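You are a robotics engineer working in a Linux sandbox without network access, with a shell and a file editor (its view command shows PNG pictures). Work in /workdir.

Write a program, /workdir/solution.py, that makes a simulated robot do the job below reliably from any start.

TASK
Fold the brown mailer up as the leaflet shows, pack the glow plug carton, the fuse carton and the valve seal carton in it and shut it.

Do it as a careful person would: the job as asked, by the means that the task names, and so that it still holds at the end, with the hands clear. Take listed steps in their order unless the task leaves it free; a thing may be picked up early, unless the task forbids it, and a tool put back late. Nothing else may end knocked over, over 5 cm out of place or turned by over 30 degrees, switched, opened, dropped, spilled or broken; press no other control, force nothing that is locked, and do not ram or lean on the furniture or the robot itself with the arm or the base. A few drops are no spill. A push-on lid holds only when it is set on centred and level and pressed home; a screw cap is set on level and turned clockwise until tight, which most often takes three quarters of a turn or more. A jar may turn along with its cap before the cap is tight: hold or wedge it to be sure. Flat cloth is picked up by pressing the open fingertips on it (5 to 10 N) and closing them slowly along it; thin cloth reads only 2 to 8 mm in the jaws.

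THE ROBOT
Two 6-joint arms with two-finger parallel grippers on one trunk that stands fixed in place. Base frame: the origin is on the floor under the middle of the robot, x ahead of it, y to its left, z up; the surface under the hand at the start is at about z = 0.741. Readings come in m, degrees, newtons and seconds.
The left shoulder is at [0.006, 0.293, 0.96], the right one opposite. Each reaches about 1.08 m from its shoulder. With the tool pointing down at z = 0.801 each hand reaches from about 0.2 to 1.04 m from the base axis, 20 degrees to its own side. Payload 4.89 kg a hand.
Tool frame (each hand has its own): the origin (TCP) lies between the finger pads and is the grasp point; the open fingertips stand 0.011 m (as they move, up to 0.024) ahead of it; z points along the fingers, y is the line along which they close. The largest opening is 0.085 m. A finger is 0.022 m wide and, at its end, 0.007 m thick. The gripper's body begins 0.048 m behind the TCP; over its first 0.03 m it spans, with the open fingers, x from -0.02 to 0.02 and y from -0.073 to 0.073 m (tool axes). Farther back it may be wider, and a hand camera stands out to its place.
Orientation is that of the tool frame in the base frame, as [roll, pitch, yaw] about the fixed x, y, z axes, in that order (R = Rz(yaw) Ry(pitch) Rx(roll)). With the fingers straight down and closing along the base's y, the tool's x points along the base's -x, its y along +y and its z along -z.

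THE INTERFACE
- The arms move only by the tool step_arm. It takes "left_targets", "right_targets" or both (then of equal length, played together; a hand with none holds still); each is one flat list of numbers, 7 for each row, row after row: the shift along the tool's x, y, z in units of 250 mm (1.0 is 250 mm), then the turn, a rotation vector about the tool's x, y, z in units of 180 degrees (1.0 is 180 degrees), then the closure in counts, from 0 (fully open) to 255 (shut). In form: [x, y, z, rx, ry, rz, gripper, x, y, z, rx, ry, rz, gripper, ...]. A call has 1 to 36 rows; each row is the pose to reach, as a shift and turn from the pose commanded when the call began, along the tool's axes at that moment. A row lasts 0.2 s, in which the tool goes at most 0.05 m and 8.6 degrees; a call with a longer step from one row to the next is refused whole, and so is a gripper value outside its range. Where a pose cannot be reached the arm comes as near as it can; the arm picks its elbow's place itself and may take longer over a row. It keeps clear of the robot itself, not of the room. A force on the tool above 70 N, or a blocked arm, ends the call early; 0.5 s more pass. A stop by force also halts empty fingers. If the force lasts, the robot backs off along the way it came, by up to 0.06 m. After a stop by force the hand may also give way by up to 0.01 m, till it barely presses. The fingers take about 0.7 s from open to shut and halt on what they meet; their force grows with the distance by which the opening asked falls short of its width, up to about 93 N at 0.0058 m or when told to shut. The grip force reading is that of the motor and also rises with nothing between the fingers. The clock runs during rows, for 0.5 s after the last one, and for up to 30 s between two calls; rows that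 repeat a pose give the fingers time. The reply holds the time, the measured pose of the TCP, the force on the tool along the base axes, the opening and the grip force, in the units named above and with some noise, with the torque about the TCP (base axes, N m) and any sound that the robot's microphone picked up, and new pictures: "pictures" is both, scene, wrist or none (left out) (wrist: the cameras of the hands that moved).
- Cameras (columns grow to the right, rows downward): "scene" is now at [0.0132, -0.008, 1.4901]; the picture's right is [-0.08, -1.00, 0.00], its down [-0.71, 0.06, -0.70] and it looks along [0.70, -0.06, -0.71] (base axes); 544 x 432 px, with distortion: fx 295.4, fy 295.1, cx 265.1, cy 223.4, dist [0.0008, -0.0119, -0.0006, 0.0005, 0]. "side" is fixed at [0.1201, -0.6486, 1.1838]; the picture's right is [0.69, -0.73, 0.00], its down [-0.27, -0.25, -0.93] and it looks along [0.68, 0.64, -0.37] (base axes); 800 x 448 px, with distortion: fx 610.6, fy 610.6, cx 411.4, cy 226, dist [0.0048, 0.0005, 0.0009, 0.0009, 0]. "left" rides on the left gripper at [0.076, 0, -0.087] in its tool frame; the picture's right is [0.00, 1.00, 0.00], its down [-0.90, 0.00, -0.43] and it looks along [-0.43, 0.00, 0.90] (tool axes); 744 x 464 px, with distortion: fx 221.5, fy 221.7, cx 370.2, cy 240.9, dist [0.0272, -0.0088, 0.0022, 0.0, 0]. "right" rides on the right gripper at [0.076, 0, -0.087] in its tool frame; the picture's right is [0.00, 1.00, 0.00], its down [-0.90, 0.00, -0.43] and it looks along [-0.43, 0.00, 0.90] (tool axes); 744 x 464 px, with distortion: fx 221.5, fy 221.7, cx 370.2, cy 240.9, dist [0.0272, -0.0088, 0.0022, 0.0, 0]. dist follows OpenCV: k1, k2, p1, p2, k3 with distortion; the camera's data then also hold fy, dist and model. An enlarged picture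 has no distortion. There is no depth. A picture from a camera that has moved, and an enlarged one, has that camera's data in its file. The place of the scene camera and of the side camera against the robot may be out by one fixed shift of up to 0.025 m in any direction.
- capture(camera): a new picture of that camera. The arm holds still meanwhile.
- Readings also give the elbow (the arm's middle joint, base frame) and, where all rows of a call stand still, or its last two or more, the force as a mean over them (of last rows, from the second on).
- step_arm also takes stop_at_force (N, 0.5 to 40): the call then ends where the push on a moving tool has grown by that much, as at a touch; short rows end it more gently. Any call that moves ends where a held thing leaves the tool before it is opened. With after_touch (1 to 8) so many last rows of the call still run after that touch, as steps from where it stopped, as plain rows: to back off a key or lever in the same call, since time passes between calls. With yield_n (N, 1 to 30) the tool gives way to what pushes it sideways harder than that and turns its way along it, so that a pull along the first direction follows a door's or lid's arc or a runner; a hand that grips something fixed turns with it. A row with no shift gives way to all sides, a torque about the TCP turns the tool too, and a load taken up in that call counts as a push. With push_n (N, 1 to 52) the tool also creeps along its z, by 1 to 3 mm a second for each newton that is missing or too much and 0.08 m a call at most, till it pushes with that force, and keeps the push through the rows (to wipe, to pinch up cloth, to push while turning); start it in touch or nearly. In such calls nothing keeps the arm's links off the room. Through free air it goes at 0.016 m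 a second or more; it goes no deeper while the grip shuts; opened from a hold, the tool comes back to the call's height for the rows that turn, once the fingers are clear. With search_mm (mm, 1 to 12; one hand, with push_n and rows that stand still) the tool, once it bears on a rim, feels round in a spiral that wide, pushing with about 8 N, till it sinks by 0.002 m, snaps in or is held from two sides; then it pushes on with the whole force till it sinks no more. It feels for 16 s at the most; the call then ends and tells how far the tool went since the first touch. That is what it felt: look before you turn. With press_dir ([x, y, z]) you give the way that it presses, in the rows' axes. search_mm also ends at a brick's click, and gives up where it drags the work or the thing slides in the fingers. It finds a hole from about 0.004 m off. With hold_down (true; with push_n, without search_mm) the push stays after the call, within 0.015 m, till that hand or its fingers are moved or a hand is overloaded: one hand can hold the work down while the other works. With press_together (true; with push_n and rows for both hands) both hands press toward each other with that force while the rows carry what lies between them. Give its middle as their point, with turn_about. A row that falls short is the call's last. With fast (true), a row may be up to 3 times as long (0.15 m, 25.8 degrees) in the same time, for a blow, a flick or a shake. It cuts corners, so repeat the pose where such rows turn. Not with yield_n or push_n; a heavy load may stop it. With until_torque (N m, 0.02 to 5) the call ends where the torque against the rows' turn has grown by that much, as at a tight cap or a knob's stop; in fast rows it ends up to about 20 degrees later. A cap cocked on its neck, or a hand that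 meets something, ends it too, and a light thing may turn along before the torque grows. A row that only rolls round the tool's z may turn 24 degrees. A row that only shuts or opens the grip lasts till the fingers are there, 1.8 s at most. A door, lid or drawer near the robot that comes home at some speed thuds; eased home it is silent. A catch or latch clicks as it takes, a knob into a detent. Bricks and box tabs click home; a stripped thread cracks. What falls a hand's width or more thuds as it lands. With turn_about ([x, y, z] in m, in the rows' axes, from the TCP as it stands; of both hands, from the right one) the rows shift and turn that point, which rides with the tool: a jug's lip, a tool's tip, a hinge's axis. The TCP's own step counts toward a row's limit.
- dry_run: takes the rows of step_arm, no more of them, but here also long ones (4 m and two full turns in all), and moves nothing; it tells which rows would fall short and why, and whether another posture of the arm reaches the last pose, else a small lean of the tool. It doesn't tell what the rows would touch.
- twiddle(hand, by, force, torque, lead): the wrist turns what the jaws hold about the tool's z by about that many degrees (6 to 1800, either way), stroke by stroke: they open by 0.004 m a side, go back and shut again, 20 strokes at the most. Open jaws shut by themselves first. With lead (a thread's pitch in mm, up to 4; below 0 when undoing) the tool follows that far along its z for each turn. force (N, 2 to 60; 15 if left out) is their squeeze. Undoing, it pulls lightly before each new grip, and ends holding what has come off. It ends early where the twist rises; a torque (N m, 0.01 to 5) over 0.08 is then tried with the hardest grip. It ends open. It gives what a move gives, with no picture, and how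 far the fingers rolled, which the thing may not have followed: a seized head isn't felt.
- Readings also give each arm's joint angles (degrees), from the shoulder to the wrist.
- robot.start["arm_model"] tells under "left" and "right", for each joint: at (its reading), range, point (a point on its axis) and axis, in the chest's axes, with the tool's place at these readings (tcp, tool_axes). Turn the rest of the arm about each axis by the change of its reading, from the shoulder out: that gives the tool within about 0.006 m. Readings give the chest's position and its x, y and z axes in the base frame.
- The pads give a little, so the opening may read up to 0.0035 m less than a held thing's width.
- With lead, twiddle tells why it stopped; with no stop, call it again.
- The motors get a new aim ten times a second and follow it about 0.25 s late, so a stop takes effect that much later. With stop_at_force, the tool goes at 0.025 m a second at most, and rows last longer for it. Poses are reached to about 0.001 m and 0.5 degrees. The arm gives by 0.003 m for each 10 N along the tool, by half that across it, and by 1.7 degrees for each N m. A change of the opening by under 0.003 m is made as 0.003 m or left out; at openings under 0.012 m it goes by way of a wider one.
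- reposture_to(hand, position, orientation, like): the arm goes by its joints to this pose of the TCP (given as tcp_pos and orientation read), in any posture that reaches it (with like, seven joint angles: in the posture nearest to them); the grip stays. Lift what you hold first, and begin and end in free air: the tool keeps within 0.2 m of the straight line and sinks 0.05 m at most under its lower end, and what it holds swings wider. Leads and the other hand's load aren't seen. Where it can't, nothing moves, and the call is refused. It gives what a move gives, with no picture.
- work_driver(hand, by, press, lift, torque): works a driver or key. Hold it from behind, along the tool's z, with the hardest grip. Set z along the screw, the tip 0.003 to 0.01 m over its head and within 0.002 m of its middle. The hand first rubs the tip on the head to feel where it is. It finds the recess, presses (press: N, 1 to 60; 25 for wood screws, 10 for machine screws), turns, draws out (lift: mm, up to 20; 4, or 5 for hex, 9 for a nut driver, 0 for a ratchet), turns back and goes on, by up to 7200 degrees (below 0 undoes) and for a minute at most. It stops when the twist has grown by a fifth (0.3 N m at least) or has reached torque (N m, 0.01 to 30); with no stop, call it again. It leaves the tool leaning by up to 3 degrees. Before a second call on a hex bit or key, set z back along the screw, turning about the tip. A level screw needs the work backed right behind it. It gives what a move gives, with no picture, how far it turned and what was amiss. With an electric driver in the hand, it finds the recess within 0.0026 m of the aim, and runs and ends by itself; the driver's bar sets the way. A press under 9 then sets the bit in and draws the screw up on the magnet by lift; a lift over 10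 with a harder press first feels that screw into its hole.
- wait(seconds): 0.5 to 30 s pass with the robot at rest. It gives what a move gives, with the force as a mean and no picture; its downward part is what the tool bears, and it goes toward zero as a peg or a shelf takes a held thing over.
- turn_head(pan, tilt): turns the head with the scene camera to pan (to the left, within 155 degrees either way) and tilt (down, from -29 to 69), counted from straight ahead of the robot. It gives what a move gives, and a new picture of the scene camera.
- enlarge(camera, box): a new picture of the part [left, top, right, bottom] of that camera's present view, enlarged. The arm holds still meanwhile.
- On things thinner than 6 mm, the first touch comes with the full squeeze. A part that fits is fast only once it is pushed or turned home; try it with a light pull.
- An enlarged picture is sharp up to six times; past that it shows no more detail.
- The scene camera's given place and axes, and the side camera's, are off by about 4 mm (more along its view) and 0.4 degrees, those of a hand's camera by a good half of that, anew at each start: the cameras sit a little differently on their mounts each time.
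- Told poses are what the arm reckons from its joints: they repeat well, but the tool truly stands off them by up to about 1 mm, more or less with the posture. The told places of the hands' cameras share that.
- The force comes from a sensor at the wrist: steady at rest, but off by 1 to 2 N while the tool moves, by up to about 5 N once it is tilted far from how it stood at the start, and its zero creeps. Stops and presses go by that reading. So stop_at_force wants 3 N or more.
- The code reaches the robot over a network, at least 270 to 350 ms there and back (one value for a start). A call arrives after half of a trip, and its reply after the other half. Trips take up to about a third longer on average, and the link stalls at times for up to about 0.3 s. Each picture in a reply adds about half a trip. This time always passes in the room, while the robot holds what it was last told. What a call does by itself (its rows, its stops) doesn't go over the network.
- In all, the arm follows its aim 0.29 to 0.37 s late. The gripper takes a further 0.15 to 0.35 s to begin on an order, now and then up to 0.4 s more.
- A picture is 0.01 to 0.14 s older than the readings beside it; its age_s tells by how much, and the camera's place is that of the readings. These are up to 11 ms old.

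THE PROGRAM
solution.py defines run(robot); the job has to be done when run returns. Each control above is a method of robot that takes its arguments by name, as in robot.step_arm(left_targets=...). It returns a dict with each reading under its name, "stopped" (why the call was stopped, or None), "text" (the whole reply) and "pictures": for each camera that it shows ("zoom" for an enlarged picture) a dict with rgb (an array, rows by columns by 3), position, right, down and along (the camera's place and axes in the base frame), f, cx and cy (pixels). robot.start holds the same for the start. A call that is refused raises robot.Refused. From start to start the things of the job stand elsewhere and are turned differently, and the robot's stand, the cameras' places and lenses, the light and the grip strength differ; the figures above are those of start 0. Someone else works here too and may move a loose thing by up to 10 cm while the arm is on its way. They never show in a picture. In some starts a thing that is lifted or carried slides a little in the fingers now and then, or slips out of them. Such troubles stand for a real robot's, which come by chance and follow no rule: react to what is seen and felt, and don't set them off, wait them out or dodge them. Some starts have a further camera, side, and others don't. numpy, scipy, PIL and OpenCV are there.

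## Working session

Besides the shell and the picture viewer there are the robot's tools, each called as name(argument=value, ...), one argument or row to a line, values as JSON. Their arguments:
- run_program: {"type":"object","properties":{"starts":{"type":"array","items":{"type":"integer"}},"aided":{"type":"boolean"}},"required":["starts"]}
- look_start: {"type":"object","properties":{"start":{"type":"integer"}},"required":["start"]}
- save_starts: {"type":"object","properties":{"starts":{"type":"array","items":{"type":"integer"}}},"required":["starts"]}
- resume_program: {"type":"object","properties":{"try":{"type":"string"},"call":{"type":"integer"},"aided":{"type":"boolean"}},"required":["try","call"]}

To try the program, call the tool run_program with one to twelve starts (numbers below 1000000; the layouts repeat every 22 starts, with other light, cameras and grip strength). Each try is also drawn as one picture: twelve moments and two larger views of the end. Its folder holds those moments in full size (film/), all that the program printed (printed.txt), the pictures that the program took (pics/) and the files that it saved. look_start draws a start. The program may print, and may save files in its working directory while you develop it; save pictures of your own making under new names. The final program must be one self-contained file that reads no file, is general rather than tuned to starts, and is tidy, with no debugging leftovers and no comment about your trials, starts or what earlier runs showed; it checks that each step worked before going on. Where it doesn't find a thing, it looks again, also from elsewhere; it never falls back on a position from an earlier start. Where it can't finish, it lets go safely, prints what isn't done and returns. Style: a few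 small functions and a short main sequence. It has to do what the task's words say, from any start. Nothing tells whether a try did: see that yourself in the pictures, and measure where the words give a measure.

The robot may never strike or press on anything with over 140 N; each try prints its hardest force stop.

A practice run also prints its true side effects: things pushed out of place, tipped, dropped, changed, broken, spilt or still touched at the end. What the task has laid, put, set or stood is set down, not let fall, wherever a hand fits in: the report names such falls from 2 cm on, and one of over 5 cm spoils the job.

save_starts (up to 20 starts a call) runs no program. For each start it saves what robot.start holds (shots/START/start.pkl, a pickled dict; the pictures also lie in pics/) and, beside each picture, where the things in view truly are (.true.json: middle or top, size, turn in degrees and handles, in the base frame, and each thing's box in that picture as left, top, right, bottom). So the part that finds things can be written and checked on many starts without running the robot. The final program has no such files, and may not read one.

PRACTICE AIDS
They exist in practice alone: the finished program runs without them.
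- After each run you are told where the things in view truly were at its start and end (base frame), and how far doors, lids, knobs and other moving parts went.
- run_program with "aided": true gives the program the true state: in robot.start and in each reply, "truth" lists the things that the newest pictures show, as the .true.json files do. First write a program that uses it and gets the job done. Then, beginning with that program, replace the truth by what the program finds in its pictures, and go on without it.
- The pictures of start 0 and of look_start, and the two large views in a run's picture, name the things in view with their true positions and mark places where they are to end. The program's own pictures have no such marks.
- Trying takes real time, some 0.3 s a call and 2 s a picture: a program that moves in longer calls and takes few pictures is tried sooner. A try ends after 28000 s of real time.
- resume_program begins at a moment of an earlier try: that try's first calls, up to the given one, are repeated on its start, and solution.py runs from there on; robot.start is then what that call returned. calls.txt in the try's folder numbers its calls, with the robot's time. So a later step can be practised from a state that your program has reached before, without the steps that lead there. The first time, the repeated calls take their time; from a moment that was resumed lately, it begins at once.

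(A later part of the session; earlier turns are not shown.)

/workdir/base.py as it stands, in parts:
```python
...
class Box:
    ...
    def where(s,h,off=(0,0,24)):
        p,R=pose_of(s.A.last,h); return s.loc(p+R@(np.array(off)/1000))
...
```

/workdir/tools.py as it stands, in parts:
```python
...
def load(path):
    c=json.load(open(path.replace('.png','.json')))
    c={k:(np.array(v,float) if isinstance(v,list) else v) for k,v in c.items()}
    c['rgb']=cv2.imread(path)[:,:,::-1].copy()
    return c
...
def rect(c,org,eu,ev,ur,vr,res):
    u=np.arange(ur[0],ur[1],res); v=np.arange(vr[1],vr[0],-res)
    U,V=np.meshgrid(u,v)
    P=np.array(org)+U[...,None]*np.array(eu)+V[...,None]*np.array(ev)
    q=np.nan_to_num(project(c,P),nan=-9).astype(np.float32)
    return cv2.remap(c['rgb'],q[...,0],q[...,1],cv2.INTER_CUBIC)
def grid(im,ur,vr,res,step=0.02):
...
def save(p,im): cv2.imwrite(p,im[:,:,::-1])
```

```bash
cd /workdir; ls; cat base.py; cat tools.py; ls runs; ls runs/012_start6/pics
```

```text
base.py
geo.py
last.sh
main.py
pics
runs
shots
solution.py
start0
tmp
tools.py
import numpy as np, cv2, json, time
from scipy.spatial.transform import Rotation as Rot, Slerp
np.set_printoptions(precision=1, suppress=True, linewidth=160)
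TIP=0.024
def pose_of(r,h):
    return np.array(r[h+'_tcp_pos'],float), Rot.from_euler('xyz',r[h+'_orientation'],degrees=True).as_matrix()
def down(yaw):
    return Rot.from_euler('xyz',[180,0,180+yaw],degrees=True).as_matrix()
def rot(ax,deg): return Rot.from_euler(ax,deg,degrees=True).as_matrix()
def V(*a): return np.array(a,float)
class Arms:
    def __init__(s,robot):
        s.robot=robot; s.last=robot.start
        s.cmd={h:pose_of(robot.start,h) for h in('left','right')}
        s.grip={h:(255 if robot.start[h+'_gripper_width']<0.004 else int(np.clip((0.085-robot.start[h+'_gripper_width'])/0.085*255,0,255))) for h in s.cmd}
    def rows(s,h,path):
        p0,R0=s.cmd[h]; out=[]
        for p,R,g in path:
            out+=list(R0.T@(p-p0)/0.25)+list(Rot.from_matrix(R0.T@R).as_rotvec()/np.pi)+[g]
        return [float(x) for x in out]
    def dense(s,h,way,step=0.04,turn=8):
        p0,R0=s.cmd[h]; out=[]
        for p,R,g in way:
            rv=Rot.from_matrix(R0.T@R).as_rotvec()
            n=int(max(1,np.ceil(np.linalg.norm(p-p0)/step),np.ceil(np.degrees(np.linalg.norm(rv))/turn)))
            out+=[(p0+(p-p0)*k/n,R0@Rot.from_rotvec(rv*k/n).as_matrix(),g) for k in range(1,n+1)]
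            p0,R0=p,R
        return out
    def play(s,paths,pictures='none',**kw):
        n=max(len(v) for v in paths.values())
        paths={h:v+[v[-1]]*(n-len(v)) for h,v in paths.items()}
        for i in range(0,n,36):
            a={h+'_targets':s.rows(h,v[i:i+36]) for h,v in paths.items()}
            r=s.robot.step_arm(pictures=pictures if i+36>=n else 'none',**a,**kw)
            s.last=r
            for h,v in paths.items():
                e=v[i:i+36][-1]; s.cmd[h]=(e[0],e[1]); s.grip[h]=e[2]
            odd=[l for l in r['text'].split('\n') if not l.startswith(('clock','left_','right_','chest','head')) and 'joints allow' not in l]
            if odd: print('   !',[o[:40] if 'as much as was asked' in o else o for o in odd])
            if r['stopped'] or 'push_n' in kw or 'out of reach' in r['text']:
                for h in paths: s.cmd[h]=pose_of(r,h)
                if r['stopped']: break
        return r
class Box:
    """box frame in mm"""
    def __init__(s,A,o,yaw):
        s.A=A; s.o=np.array(o,float); s.R=rot('z',yaw)
    def P(s,p): return s.o+s.R@(np.array(p,float)/1000)
    def loc(s,p): return s.R.T@(p-s.o)*1000
    def pose(s,p,R,g,off=(0,0,24)):
        Rw=s.R@R
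        return (s.P(p)-Rw@(np.array(off)/1000),Rw,g)
    def go(s,h,way,step=0.04,**kw):
        r=s.A.play({h:s.A.dense(h,way,step)},**kw); return r
    def where(s,h,off=(0,0,24)):
        p,R=pose_of(s.A.last,h); return s.loc(p+R@(np.array(off)/1000))
    def log(s,h,tag='',off=(0,0,24)):
        r=s.A.last; p,R=s.A.cmd[h]
        print(f"{r['clock']:.1f}",tag,h[0],'at',s.where(h,off),'cmd',s.loc(p+R@(np.array(off)/1000)),'F',s.R.T@V(*r[h+'_ft_force']),'w',r[h+'_gripper_width'],angles(r))
def ori(z,x):
    z=V(*z); z/=np.linalg.norm(z); x=V(*x); x=x-z*(x@z); x/=np.linalg.norm(x)
    return np.column_stack([x,np.cross(z,x),z])
def angles(r):
    out=[]
    if not r.get('pictures'): return ''
    for t in r.get('truth') or []:
        if 'now' in t: out.append(''.join(w[0] for w in t['name'].split()[2:])+'=%.0f'%t['now'] if abs(t['now'])>0.6 else '')
        elif t['name']=='brown mailer': out.append('M%s %s t%s'%(t['centre'],t['yaw'],t['tilt']))
    return ' '.join(sorted(o for o in out if o))
def truth_box(A,r=None):
    r=r or A.last
    th={t['name']:t for t in r['truth']}
    m=th['brown mailer']; a=np.radians(m['yaw']); c=V(*m['centre']); ang=[]
    for n,t in th.items():
        if 'wall top' in n and abs(t['centre'][2]-c[2])<0.01:
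            d=V(*t['centre'])-c; b=np.arctan2(d[1],d[0])+(np.pi if 'left' in n else 0)
            ang.append((b-a+np.pi)%(2*np.pi)-np.pi)
    if ang: a+=np.mean(ang)
    c[2]=m['foot_top_z'][0]
    return Box(A,c,np.degrees(a))

def project(c,P):
    d=np.asarray(P,float)-c['position']; z=d@c['along']
    return np.stack([c['f']*(d@c['right'])/z+c['cx'],c['f']*(d@c['down'])/z+c['cy']],-1)
def zoom(A,cam,P,half,c=None):
    c=c or A.robot.start['pictures'][cam]
    q=project(c,P); h=half*c['f']/np.linalg.norm(P-c['position']); H,W=c['rgb'].shape[:2]
    hx=h*W/H
    b=[max(0,q[0]-hx),max(0,q[1]-h),min(W,q[0]+hx),min(H,q[1]+h)]
    r=A.robot.enlarge(camera=cam,box=[int(x) for x in b]); return r

def hold(A,h,n=20):
    A.play({h:[A.cmd[h]+(A.grip[h],)]*8},push_n=n,hold_down=True,press_dir=[float(x) for x in A.cmd[h][1].T@V(0,0,-1)])
def sd(a): return np.sin(np.radians(a))
def cd(a): return np.cos(np.radians(a))
import numpy as np, cv2, json, pickle, glob
def load(path):
    c=json.load(open(path.replace('.png','.json')))
    c={k:(np.array(v,float) if isinstance(v,list) else v) for k,v in c.items()}
    c['rgb']=cv2.imread(path)[:,:,::-1].copy()
    return c
def project(c,P):
    d=np.asarray(P,float)-c['position']
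    z=d@c['along']; z=np.where(z>1e-3,z,np.nan)
    x=d@c['right']/z; y=d@c['down']/z
    k=c.get('dist')
    if k is not None:
        r2=x*x+y*y; s=1+k[0]*r2+k[1]*r2**2+k[4]*r2**3
        x,y=x*s+2*k[2]*x*y+k[3]*(r2+2*x*x), y*s+k[2]*(r2+2*y*y)+2*k[3]*x*y
    return np.stack([c['f']*x+c['cx'],c.get('fy',c['f'])*y+c['cy']],-1)
def rect(c,org,eu,ev,ur,vr,res):
    u=np.arange(ur[0],ur[1],res); v=np.arange(vr[1],vr[0],-res)
    U,V=np.meshgrid(u,v)
    P=np.array(org)+U[...,None]*np.array(eu)+V[...,None]*np.array(ev)
    q=np.nan_to_num(project(c,P),nan=-9).astype(np.float32)
    return cv2.remap(c['rgb'],q[...,0],q[...,1],cv2.INTER_CUBIC)
def grid(im,ur,vr,res,step=0.02):
    im=im.copy()
    for u in np.arange(np.ceil(ur[0]/step)*step,ur[1],step):
        x=int(round((u-ur[0])/res)); 
        for v in np.arange(np.ceil(vr[0]/step)*step,vr[1],step):
            cv2.drawMarker(im,(x,int(round((vr[1]-v)/res))),(0,0,255),cv2.MARKER_CROSS,5)
        cv2.putText(im,str(int(round(u*1000))),(x-12,12),0,0.4,(255,255,0),1)
    for v in np.arange(np.ceil(vr[0]/step)*step,vr[1],step):
        cv2.putText(im,str(int(round(v*1000))),(0,int(round((vr[1]-v)/res))+4),0,0.4,(255,255,0),1)
    return im
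def save(p,im): cv2.imwrite(p,im[:,:,::-1])
003_start4
004_start4
005_start4
006_start4
007_start4
008_start6
009_start6
010_start6
011_start11
011_start18
011_start6
012_start6
000_left.json
000_left.png
000_right.json
000_right.png
000_scene.json
000_scene.png
000_side.json
000_side.png
004_zoom.json
004_zoom.png
006_zoom.json
006_zoom.png
009_zoom.json
009_zoom.png
011_zoom.json
011_zoom.png
014_zoom.json
014_zoom.png
```

View /workdir/start0/pics/000_scene.png

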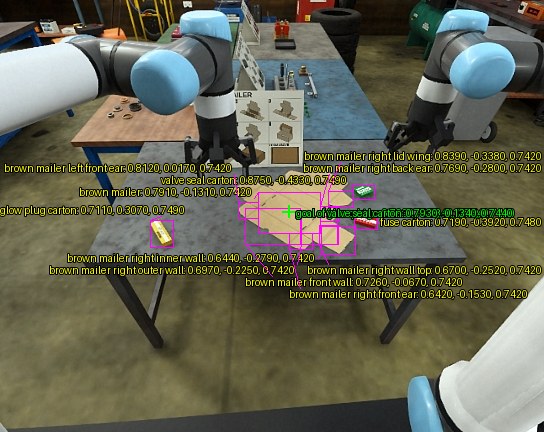

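```bash
cd /workdir; cat main.py; cat runs/012_start6/printed.txt; python -c "
import cv2,numpy as np
ims=[cv2.imread('runs/012_start6/pics/%03d_zoom.png'%i) for i in (4,6,9,11,14)]
print([i.shape for i in ims])
ims.append(ims[0]*0)
cv2.imwrite('tmp/g.png',np.vstack([np.hstack(ims[:3]),np.hstack(ims[3:])]))
"
```

```text
def run(robot):
    A=Arms(robot); c=robot.start['pictures']['scene']
    P=V(0.62,-0.05,0.98); d=P-c['position']; d/=np.linalg.norm(d)
    z=np.cross(d,V(0,1,0)); z/=np.linalg.norm(z); z*=np.sign(-z[2])
    z=V(0,1,0)-d*d[1]; z/=np.linalg.norm(z)
    A.play({'left':A.dense('left',[(V(0.5,0.6,1.05),down(0),0)])})
    out={}
    for name,x,g in (('a',-d,0),('b',-d,150),('c',-d,255),('d',np.cross(d,z),255),('e',np.cross(d,z),0)):
        R=ori(z,x)
        r=A.play({'right':A.dense('right',[(P+z*0.08,R,g)]*5)})
        print(name,r['right_tcp_pos'],r['right_orientation'],r['right_gripper_width'],r['right_joint angles'])
        out[name]=[r['right_tcp_pos'],r['right_orientation']]
        zoom(A,'scene',P,0.11)
    json.dump(out,open('poses.json','w'))
    for g in range(0,256,15):
        r=A.play({'right':[A.cmd['right']+(g,)]*3}); print(g,r['right_gripper_width'])
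a [0.6238, 0.0305, 0.9769] [92.9, -40.1, 175.3] 0.0851 [7.6, 52.9, 0.0, 93.9, 224.6, 10.6, 118.2]
b [0.6239, 0.0305, 0.9767] [92.9, -40.2, 175.3] 0.0353 [7.6, 52.9, 0.0, 93.9, 224.6, 10.6, 118.2]
c [0.6239, 0.0305, 0.9768] [92.9, -40.1, 175.3] 0.0 [7.6, 52.9, 0.0, 93.9, 224.6, 10.6, 118.2]
   ! ['right hand out of reach, approached as far as the arm can: row 10 (row 10: joint 6 at its end (1 is at the shoulder); short by 0.002 m and 8.0 degrees)']
d [0.624, 0.028, 0.9767] [-102.9, -72.1, 10.3] 0.0 [7.3, 50.3, 0.0, 97.0, 214.4, 10.1, 174.9]
   ! ['right hand out of reach, approached as far as the arm can: row 2 (row 2: joint 6 at its end (1 is at the shoulder); short by 0.003 m and 8.0 degrees)']
e [0.6245, 0.0262, 0.9763] [-101.4, -64.6, 8.9] 0.0851 [7.2, 48.7, 0.0, 98.8, 207.7, 9.8, 175.5]
0 0.0851
15 0.0805
30 0.0752
45 0.0703
60 0.0651
75 0.0605
90 0.0553
105 0.0504
120 0.0451
135 0.0403
150 0.0353
165 0.0304
180 0.0252
195 0.0203
210 0.015
225 0.0105
240 0.0049
255 0.0
[(435, 544, 3), (435, 544, 3), (435, 544, 3), (435, 544, 3), (435, 544, 3)]
```

View /workdir/tmp/g.png

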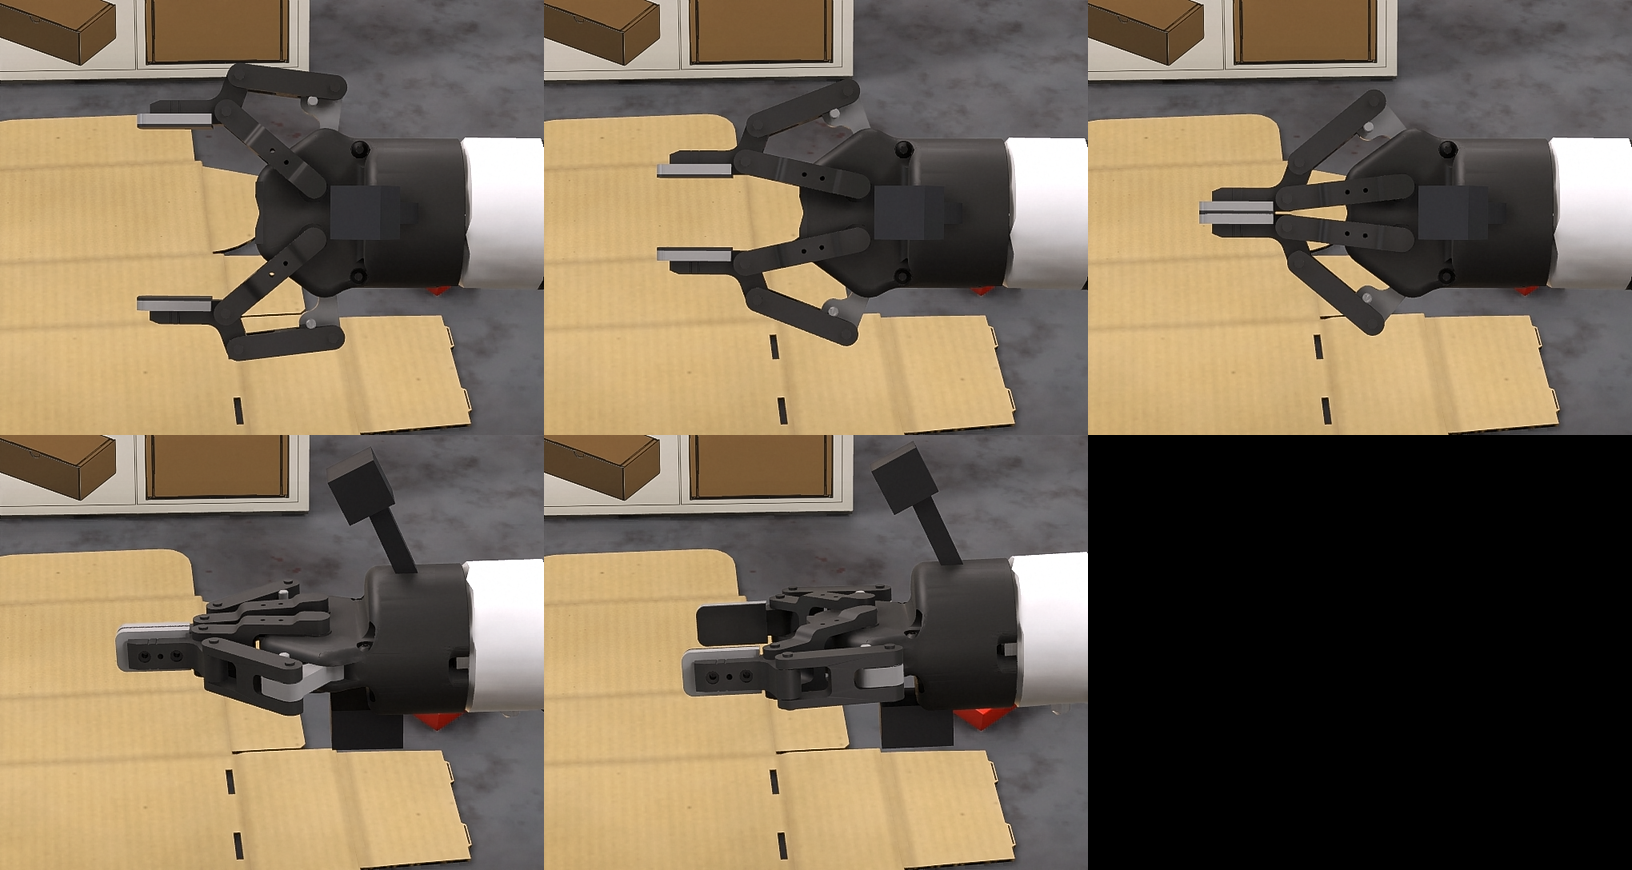

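```bash
cd /workdir; cat > tmp/gm.py <<'E'
import sys; sys.path.insert(0,'/workdir')
from tools import *
from scipy.spatial.transform import Rotation as Rot
P={'a':([0.6238, 0.0305, 0.9769],[92.9, -40.1, 175.3],4),'b':([0.6239, 0.0305, 0.9767],[92.9, -40.2, 175.3],6),'c':([0.6239, 0.0305, 0.9768],[92.9, -40.1, 175.3],9),'d':([0.624, 0.028, 0.9767],[-102.9, -72.1, 10.3],11)}
out=[]
for k,(p,o,n) in P.items():
    c=load('runs/012_start6/pics/%03d_zoom.png'%n); R=Rot.from_euler('xyz',o,degrees=True).as_matrix()
    ev=R[:,1] if k!='d' else R[:,0]
    ur=(-0.16,0.04); vr=(-0.1,0.1)
    im=rect(c,p,R[:,2],ev,ur,vr,0.0003); out.append(grid(im,ur,vr,0.0003,0.02))
save('tmp/g.png',np.vstack([np.hstack(out[:2]),np.hstack(out[2:])]))
E
python tmp/gm.py
```

```text
(no output)
```

View /workdir/tmp/g.png

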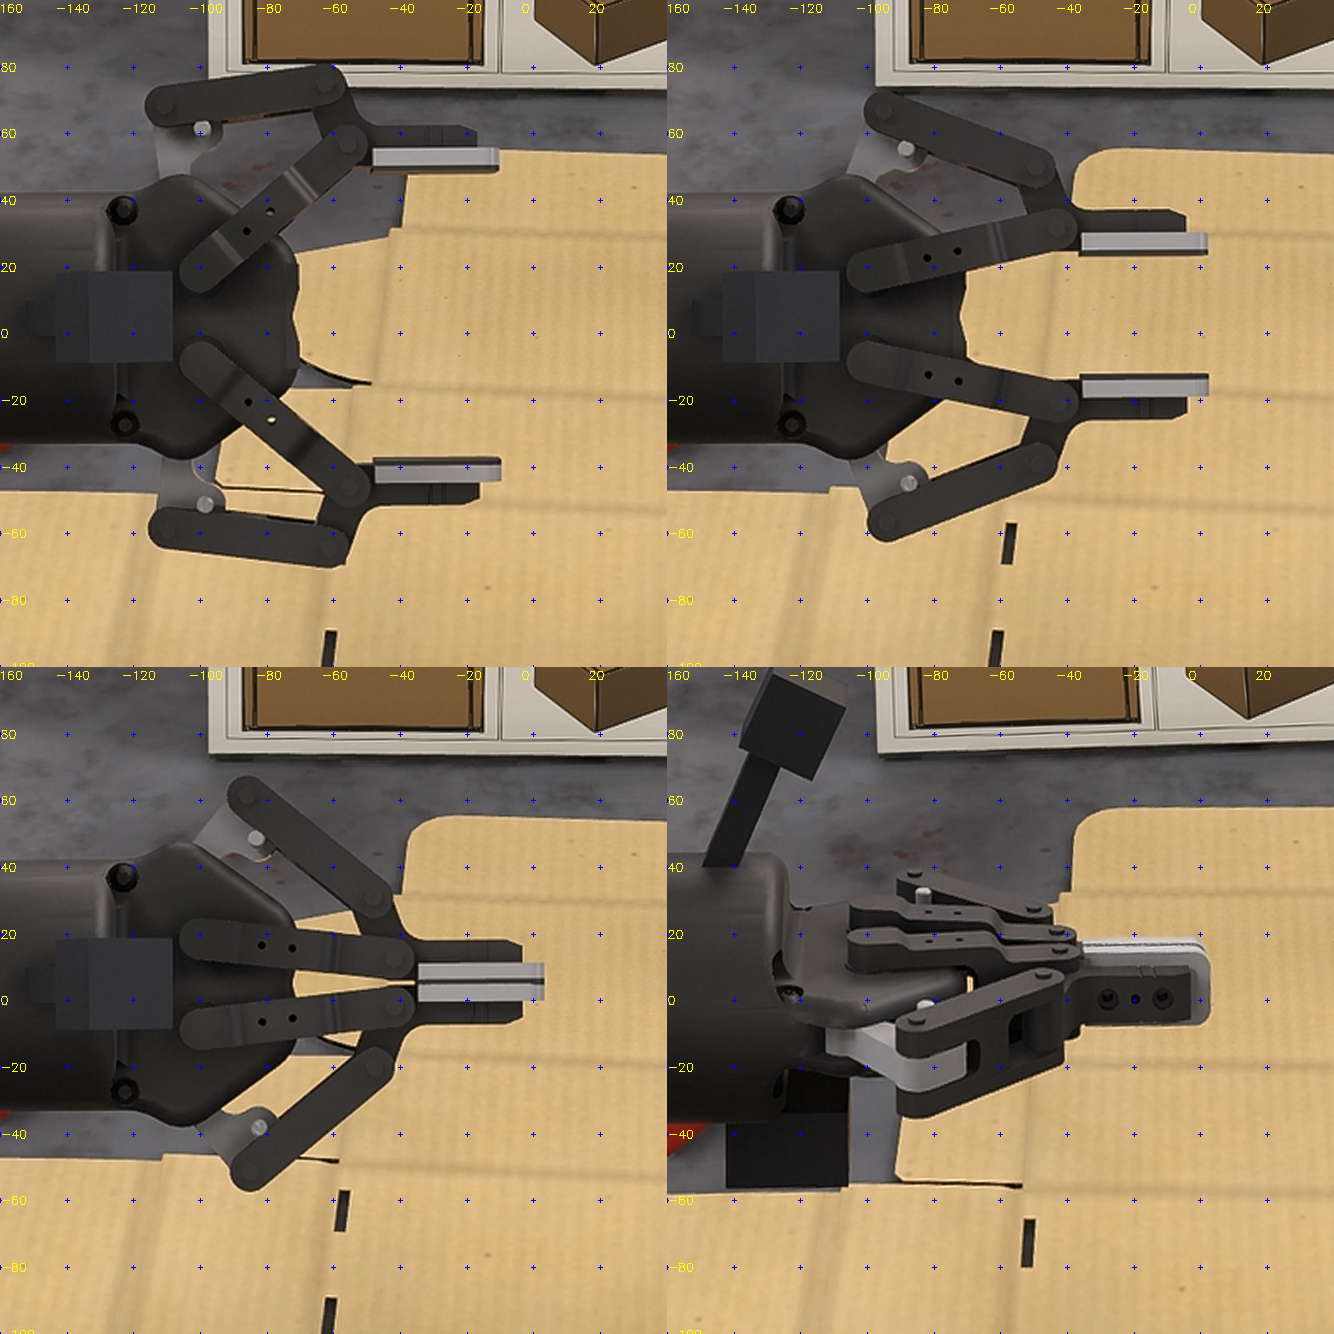

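```bash
cd /workdir; python -c "
import pickle,json
s=pickle.load(open('shots/6/start.pkl','rb'))
print(s.keys()); print(json.dumps(s['arm_model']))
"; cat geo.py; cat last.sh; cat shots/6/pics/000_scene.true.json | head -c 2500
```

```text
dict_keys(['stopped', 'text', 'clock', 'left_tcp_pos', 'left_orientation', 'left_ft_force', 'left_ft_torque', 'left_gripper_width', 'left_grasp_force', 'left_joint angles', 'left_elbow', 'right_tcp_pos', 'right_orientation', 'right_ft_force', 'right_ft_torque', 'right_gripper_width', 'right_grasp_force', 'right_joint angles', 'right_elbow', 'chest position', 'chest axes', 'head pan, tilt', 'pictures', 'arm_model'])
{"left": {"at": [2.94, 2.75, 0.0, 109.91, 112.71, 89.96, 2.97], "range": [[-170.0, 170.0], [-95.0, 112.0], [0.0, 0.0], [2.0, 164.0], [-66.0, 273.0], [-170.0, 170.0], [-175.0, 175.0]], "point": [[0.06, 0.42, 0.0], [0.0529, 0.2822, 0.0], [0.0529, 0.2822, 0.0], [0.08, 0.412, 0.4245], [0.4413, 0.3934, 0.2735], [0.4347, 0.2666, 0.2735], [0.5347, 0.2613, 0.1735]], "axis": [[0.0, 0.0, -1.0], [0.0514, 0.9987, 0.0], [0.0, 0.0, 0.0], [0.0514, 0.9987, 0.0], [-0.0514, -0.9987, 0.0], [0.9987, -0.0514, 0.0008], [-0.0008, 0.0007, 1.0]], "slides": [false, false, false, false, false, false, false], "tcp": [0.5348, 0.2612, 0.0315], "tool_axes": [[-1.0, -0.0005, -0.0008], [-0.0005, 1.0, -0.0007], [0.0008, -0.0007, -1.0]]}, "right": {"at": [-2.27, 25.47, 0.0, 80.86, 106.23, 90.0, -2.23], "range": [[-170.0, 170.0], [-95.0, 112.0], [0.0, 0.0], [2.0, 164.0], [-66.0, 273.0], [-170.0, 170.0], [-175.0, 175.0]], "point": [[0.06, -0.42, 0.0], [0.0655, -0.2821, 0.0], [0.0655, -0.2821, 0.0], [0.2429, -0.4202, 0.3837], [0.6188, -0.4351, 0.2734], [0.6238, -0.3082, 0.2734], [0.7236, -0.3122, 0.1733]], "axis": [[0.0, 0.0, 1.0], [0.0396, 0.9992, 0.0], [0.0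, 0.0, 0.0], [0.0396, 0.9992, 0.0], [-0.0396, -0.9992, 0.0], [-0.9992, 0.0396, 0.0018], [-0.0018, 0.0001, -1.0]], "slides": [false, false, false, false, false, false, false], "tcp": [0.7233, -0.3121, 0.0312], "tool_axes": [[-1.0, 0.0007, 0.0018], [0.0007, 1.0, 0.0001], [-0.0018, 0.0001, -1.0]]}}
from tools import *
np.set_printoptions(precision=1, suppress=True, linewidth=160)
acc={}
for s in range(22):
    th={}
    for f in glob.glob(f'shots/{s}/pics/*.true.json'):
        for t in json.load(open(f))['things']: th[t['name']]=t
    m=th['brown mailer']; a=np.radians(m['yaw']); c=np.array(m['centre'])
    # refine yaw
    best=None
    ang=[]
    for n,t in th.items():
        if 'pivot' in t and ('wall top' in n or 'inner wall' in n):
            d=np.array(t['centre'])-c; b=np.arctan2(d[1],d[0])+(np.pi if 'left' in n else 0)
            ang.append((b-a+np.pi)%(2*np.pi)-np.pi)
    if ang: a+=np.mean(ang)
    R=np.array([[np.cos(a),-np.sin(a),0],[np.sin(a),np.cos(a),0],[0,0,1]])
    c[2]=m['foot_top_z'][0]
    acc.setdefault('top',[]).append([m['foot_top_z'][1]-c[2],m['centre'][2]-c[2]])
    for n,t in th.items():
        if 'pivot' in t:
            acc.setdefault(n,[]).append(np.r_[R.T@(np.array(t['pivot'])-c),R.T@(np.array(t['centre'])-c)])
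for n in sorted(acc): print(n,len(acc[n]),np.mean(acc[n],0)*1000,np.std(acc[n],0)*1000)
ims=[]
for s in range(22):
    d=pickle.load(open(f'shots/{s}/start.pkl','rb'))
    z=[t for t in json.load(open(f'shots/{s}/pics/000_scene.true.json'))['things'] if t['name']=='brown mailer'][0]['foot_top_z'][0]
    ur=(-0.8,0.8); vr=(0.4,1.3); res=0.004
    im=rect(d['pictures']['scene'],[0,0,z],[0,-1,0],[1,0,0],ur,vr,res)
    for x in (0.5,0.6,1.0,1.1): cv2.line(im,(0,int((1.3-x)/res)),(400,int((1.3-x)/res)),(0,255,255),1)
    cv2.line(im,(200,0),(200,225),(0,255,255),1)
    cv2.putText(im,str(s),(5,20),0,0.7,(255,255,0),2)
    ims.append(im)
    print(s,d['pictures']['side']['position'],d['pictures']['scene']['f'],d['pictures']['left']['f'],d['pictures']['left']['rgb'].shape,d['head pan, tilt'])
ims+=[ims[0]*0]*2
save('tmp/a.png',np.vstack([np.hstack(ims[i:i+4]) for i in range(0,24,4)]))
d=$(ls -d runs/* | sort -t/ -k2 -n | tail -1); echo $d; cat $d/printed.txt | cut -c1-${1:-260}; ls $d/pics | grep png | tr '\n' ' '
{"time_s": 0.0, "things": [{"name": "brown mailer", "centre": [0.735, 0.075, 0.734], "size": [0.196, 0.113, 0.003], "yaw": -86.0, "tilt": 0, "foot_top_z": [0.732, 0.735], "box": [218, 228, 277, 255]}, {"name": "glow plug carton", "centre": [0.943, 0.32, 0.741], "size": [0.112, 0.032, 0.017], "yaw": -5.0, "tilt": 0, "foot_top_z": [0.732, 0.749], "box": [180, 192, 195, 210]}, {"name": "brown mailer inside", "top": [0.739, 0.076, 0.735], "size": [0.152, 0.086], "yaw": -86.0}, {"name": "fuse carton", "centre": [0.864, -0.173, 0.741], "size": [0.07, 0.045, 0.016], "yaw": 132.0, "tilt": 0, "foot_top_z": [0.732, 0.749], "box": [303, 207, 325, 223]}, {"name": "valve seal carton", "centre": [0.694, -0.278, 0.741], "size": [0.061, 0.049, 0.016], "yaw": 106.0, "tilt": 0, "foot_top_z":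 [0.732, 0.749], "box": [339, 240, 363, 257]}, {"name": "brown mailer left front ear", "centre": [0.637, 0.189, 0.734], "handles": [[0.64, 0.209, 0.734]], "moves": "turns", "axis": [1.0, 0.07, 0.0], "pivot": [0.637, 0.164, 0.734], "now": -0.0, "shut_open": [90.0, 0.0], "box": [202, 255, 219, 271]}, {"name": "brown mailer right inner wall", "centre": [0.749, -0.132, 0.734], "handles": [[0.75, -0.158, 0.734]], "moves": "turns", "axis": [-1.0, -0.07, 0.0], "pivot": [0.746, -0.098, 0.734], "now": 0.0, "shut_open": [90.0, 0.0], "box": [294, 228, 318, 250]}, {"name": "brown mailer left inner wall", "centre": [0.721, 0.283, 0.734], "handles": [[0.719, 0.309, 0.734]], "moves": "turns", "axis": [1.0, 0.07, 0.0], "pivot": [0.723, 0.249, 0.734], "now": 0.0, "shut_open": [90.0, 0.0], "box": [175, 232, 199, 256]}, {"name": "brown mailer left wall top", "centre": [0.723, 0.246, 0.734], "moves": "turns", "axis": [1.0, 0.07, 0.0], "pivot": [0.724, 0.242, 0.734], "now": 0.0, "shut_open": [90.0, 0.0], "box": [195, 232, 200, 255]}, {"name": "brown mailer left outer wall", "centre": [0.726, 0.208, 0.734], "moves": "turns", "axis": [1.0, 0.07, 0.0], "pivot": [0.728, 0.174, 0.734], "now": -0.0, "shut_open": [90.0, 0.0], "box": [197, 230, 220, 257]}, {"name": "brown mailer right wall top", "centre": [0.746, -0.095, 0.734], "moves": "turns", "axis": [-1.0, -0.07, 0.0], "pivot": [0.746, -0.091, 0.734], "now": 0.0, "shut_open": [90.0, 0.0], "box": [292, 228, 299, 250]}, {"name": "brown mailer front wall", "centre": [0.644, 0.069, 0.734], "moves": "turns", "axis": [-0.07, 1.0, 0.0], "pivot": [0.678, 0.072, 0.734], "now": 0.0, "shut_open": [90.0, 0.0], "box": [218, 251, 278, 271]}, {"name": "brown mailer right oute
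```

```bash
cd /workdir; cat > model.py <<'E'
"""offline model: kinematics, gripper outline, blank panels (mm)"""
import numpy as np, cv2, pickle
from scipy.spatial.transform import Rotation as Rot
S=pickle.load(open('/workdir/shots/6/start.pkl','rb')); AM=S['arm_model']; CH=np.array([0,0,0.96])
J=[0,1,3,4,5,6]
def fk(h,q):
    m=AM[h]; R=np.eye(3); t=np.zeros(3); pts=[]; axs=[]
    for k,j in enumerate(J):
        a=np.array(m['axis'][j]); a=a/np.linalg.norm(a); p=np.array(m['point'][j])
        pts.append(R@p+t+CH); axs.append(R@a)
        Q=Rot.from_rotvec(a*np.radians(q[k]-m['at'][j])).as_matrix()
        t=t+R@(p-Q@p); R=R@Q
    return R@np.array(m['tcp'])+t+CH, R@np.array(m['tool_axes']).T, np.array(pts), np.array(axs)
def home(h): return np.array(AM[h]['at'])[J]
def ik(h,p,R,q):
    q=np.array(q,float); rg=np.array(AM[h]['range'])[J]
    for i in range(40):
        p0,R0,pts,axs=fk(h,q); e=np.r_[p-p0,0.3*Rot.from_matrix(R@R0.T).as_rotvec()]
        if np.linalg.norm(e)<2e-4: break
        Jm=np.vstack([np.cross(axs,p0-pts).T,0.3*axs.T])
        d=np.degrees(Jm.T@np.linalg.solve(Jm@Jm.T+1e-5*np.eye(6),e)); d*=min(1,12/np.abs(d).max())
        q=np.clip(q+d,rg[:,0],rg[:,1])
    return q,np.linalg.norm(e)*1000
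def boxpts(lo,hi,d=4):
    ax=[np.linspace(a,b,max(2,int(abs(b-a)/d)+1)) for a,b in zip(lo,hi)]
    G=np.stack(np.meshgrid(*ax,indexing='ij'),-1); m=np.ones(G.shape[:3],bool); m[1:-1,1:-1,1:-1]=False
    return G[m]
def link(a,b,r,x):
    n=int(np.linalg.norm(np.subtract(a,b))/4)+2; c=np.linspace(a,b,n); an=np.arange(0,6.28,0.7)
    c=(c[:,None]+r*np.stack([np.cos(an),np.sin(an)],-1)).reshape(-1,2)
    return np.vstack([np.c_[np.full(len(c),xx),c] for xx in np.linspace(-x,x,5)])
def tipz(w): return -81+56.7*np.cos(np.arcsin((w/2+6.8-13.2)/56.7))+48.7
def gripper(w):
    out={}; f=w/2; tz=tipz(w); A=(f+6.8,tz-48.7); B=(A[0]+17,A[1]-6.5)
    s=(f+6.8-13.2)/56.7; C=(np.interp(w,[0,35,85],[55,62,63.5]),np.interp(w,[0,35,85],[-65,-75,-91]))
    for sg,n in((1,'+'),(-1,'-')):
        M=np.array([1,sg,1])
        out['pad'+n]=boxpts((-11,f,tz-37.5),(11,f+6.5,tz),2)*M
        out['sup'+n]=boxpts((-7.5,f+6.5,tz-42),(7.5,f+12.5,tz-6),3)*M
        out['link'+n]=np.vstack([link((13.2,-81),A,6,19.5),link(A,B,6,13.5),link(B,C,6.5,13.5)])*M
    out['palm']=np.vstack([boxpts((-15,-15,-50),(15,15,-65),5),boxpts((-20,-32,-65),(20,32,-75),5),boxpts((-30,-42,-75),(30,42,-105),6)])
    an=np.arange(0,6.28,0.2)
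    out['body']=np.vstack([np.c_[r*np.cos(an),r*np.sin(an),np.full(len(an),z)] for z,r in [(z,38) for z in range(-105,-150,-8)]+[(z,40) for z in range(-150,-250,-10)]])
    out['cam']=np.vstack([boxpts((63,-13,-82),(95,13,-116),5),boxpts((38,-6,-110),(65,6,-128),5)])
    out['block']=boxpts((-62,-15,-84),(-30,15,-122),5)
    return out
def rect(u0,u1,v0,v1): return [(u0,v0),(u1,v0),(u1,v1),(u0,v1)]
PAN={'base':(None,None,None,rect(-98,98,-56.5,56.5)),
 'fw':('base',(0,-56.5),(-1,0),rect(-96,96,-125.2,-56.5)),'bw':('base',(0,56.5),(1,0),rect(-96,96,56.5,125.2)),
 'l':('bw',(0,125.2),(1,0),rect(-88,88,125.2,235.2)),'tf':('l',(0,235.2),(1,0),[(-83,235.2),(83,235.2),(83,280),(77,291),(63,297),(-63,297),(-77,291),(-83,280)])}
for s,n in((1,'r'),(-1,'l')):
    m=lambda P,t=1:[(s*a,t*b) for a,b in P]
    ear=[(94.9,60),(149,60),(149,108.5),(124,123),(94.9,124.5)]
    PAN[n+'fe']=('fw',(s*94.9,0),(0,-s),m(ear,-1)); PAN[n+'be']=('bw',(s*94.9,0),(0,-s),m(ear))
    PAN[n+'ow']=('base',(s*98.3,0),(0,-s),m(rect(98.3,167.3,-58.5,58.5)))
    PAN[n+'wt']=(n+'ow',(s*167.3,0),(0,-s),m(rect(167.3,174,-54,54)))
    PAN[n+'iw']=(n+'wt',(s*174,0),(0,-s),m([(174,-52),(242,-52),(245.5,-40),(245.5,40),(242,52),(174,52)]))
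    PAN[n+'lw']=('l',(s*87.2,0),(0,-s),m([(87.2,127),(112,136),(135,152),(149,172),(149,206),(87.2,226)]))
def frames(ang):
    F={}
    for n,(par,p,a,poly) in PAN.items():
        if par is None: F[n]=(np.eye(3),np.zeros(3)); continue
        R,t=F[par]; p=np.array([*p,1.5]); Q=Rot.from_rotvec(np.array([*a,0.])*np.radians(ang.get(n,0))).as_matrix()
        F[n]=(R@Q,t+R@(p-Q@p))
    return F
def pdist(P,poly):
    """signed distance of points (panel frame) to the slab"""
    A=np.array(poly,float); B=np.roll(A,-1,0); E=B-A
    if np.sum(A[:,0]*B[:,1]-A[:,1]*B[:,0])<0: return pdist(P,poly[::-1])
    D=P[:,None,:2]-A; t=np.clip((D*E).sum(-1)/(E*E).sum(-1),0,1)
    d=np.linalg.norm(D-t[...,None]*E,axis=-1).min(1); ins=((E[:,0]*D[...,1]-E[:,1]*D[...,0])>=0).all(1)
    d=np.where(ins,-d,d); z=np.abs(P[:,2]-1.5)-1.5
    return np.where((d<0)&(z<0),np.maximum(d,z),np.hypot(np.maximum(d,0),np.maximum(z,0)))
def cloud(p,R,w): return {k:v@R.T+p for k,v in gripper(w).items()}
def clear(cl,ang,edge,lim=8):
    F=frames(ang); out={}; P=np.vstack(list(cl.values())); lab=np.concatenate([[k]*len(v) for k,v in cl.items()])
    for n,(R,t) in F.items():
        Q=(P-t)@R; near=np.abs(Q[:,2]-1.5)<lim+2
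        if not near.any(): continue
        d=pdist(Q[near],PAN[n][3]); i=d.argmin()
        if d[i]<lim: out[n]=(round(float(d[i]),1),str(lab[near][i]))
    a=np.stack([edge-P[:,1],np.maximum(P[:,2],-40-P[:,2])],-1); d=np.where((a<0).all(1),a.max(1),np.linalg.norm(np.maximum(a,0),axis=1)); i=d.argmin()
    if d[i]<lim: out['table']=(round(float(d[i]),1),str(lab[i]))
    return out
def capsules(h,q):
    p,R,pts,axs=fk(h,q); w3=pts[5]+axs[5]*0; w2=pts[4]; w1=pts[3]; el=pts[2]
    z=R[:,2]; c=p-z*0.242
    return [(el,w1,0.05),(w1,w2,0.052),(w2,c,0.052),(c+z*0.09,c-z*0.03,0.045),(pts[1],el+(pts[1]-pts[0]),0.06)]
def segd(P,a,b):
    e=b-a; t=np.clip((P-a)@e/(e@e),0,1); return np.linalg.norm(P-a-t[:,None]*e,axis=1)
def draw(ang,cls,az,el,size=420,sc=0.8,ctr=(0,30,70)):
    im=np.full((size,size,3),255,np.uint8); a,e=np.radians([az,el])
    d=np.array([np.sin(a)*np.cos(e),np.cos(a)*np.cos(e),-np.sin(e)]); r=np.array([np.cos(a),-np.sin(a),0]); dn=np.cross(d,r)
    P=[];C=[]
    for i,(n,(R,t)) in enumerate(frames(ang).items()):
        poly=np.array(PAN[n][3]); lo,hi=poly.min(0),poly.max(0)
        G=np.stack(np.meshgrid(np.arange(lo[0],hi[0],1.),np.arange(lo[1],hi[1],1.)),-1).reshape(-1,2); G=np.c_[G,np.full(len(G),1.5)]
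        G=G[pdist(G,PAN[n][3])<0]; P.append(G@R.T+t); k=0.55+0.4*abs(R[:,2]@np.array([0.3,0.5,0.81]))
        C.append(np.tile(np.array([110+i%3*25,190,235])*k,(len(G),1)))
    for cl in cls:
        for k,v in cl.items(): P.append(v); C.append(np.tile((0,0,255) if 'pad' in k else (200,80,0) if k in('cam','block') else (60,60,60),(len(v),1)))
    P=np.vstack(P)-ctr; C=np.vstack(C); o=np.argsort(-P@d); x=(P[o]@r*sc+size/2).astype(int); y=(P[o]@dn*sc+size/2).astype(int)
    m=(x>=0)&(x<size-1)&(y>=0)&(y<size-1); im[y[m],x[m]]=C[o][m]
    return im
if __name__=='__main__':
    for h in AM: print(fk(h,home(h))[0],S[h+'_tcp_pos'],fk(h,home(h))[2])
    print([round(tipz(w),1) for w in (0,20,35,50,65,85)])
    R=Rot.from_euler('xyz',[180,0,180],degrees=True).as_matrix()
    ang=dict(fw=74,bw=74,rfe=82,rbe=82,row=46,lbe=30); cl=cloud(np.array([-40,0,27.]),R,0)
    print(clear(cl,ang,-30))
    cv2.imwrite('tmp/m.png',np.hstack([draw(ang,[cl],a,e) for a,e in((30,30),(90,0),(0,0))]))
E
python model.py
```

```text
[0.5348 0.2612 0.9915] [0.5346, 0.2611, 0.9914] [[0.06   0.42   0.96  ]
 [0.0529 0.2822 0.96  ]
 [0.08   0.412  1.3845]
 [0.4413 0.3934 1.2335]
 [0.4347 0.2666 1.2335]
 [0.5347 0.2613 1.1335]]
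[ 0.7233 -0.3121  0.9912] [0.7233, -0.3123, 0.9913] [[ 0.06   -0.42    0.96  ]
 [ 0.0655 -0.2821  0.96  ]
 [ 0.2429 -0.4202  1.3437]
 [ 0.6188 -0.4351  1.2334]
 [ 0.6238 -0.3082  1.2334]
 [ 0.7236 -0.3122  1.1333]]
[np.float64(24.0), np.float64(24.3), np.float64(23.3), np.float64(21.3), np.float64(18.0), np.float64(11.4)]
{'base': (-0.0, 'pad+'), 'table': (3.0, 'pad+')}
```

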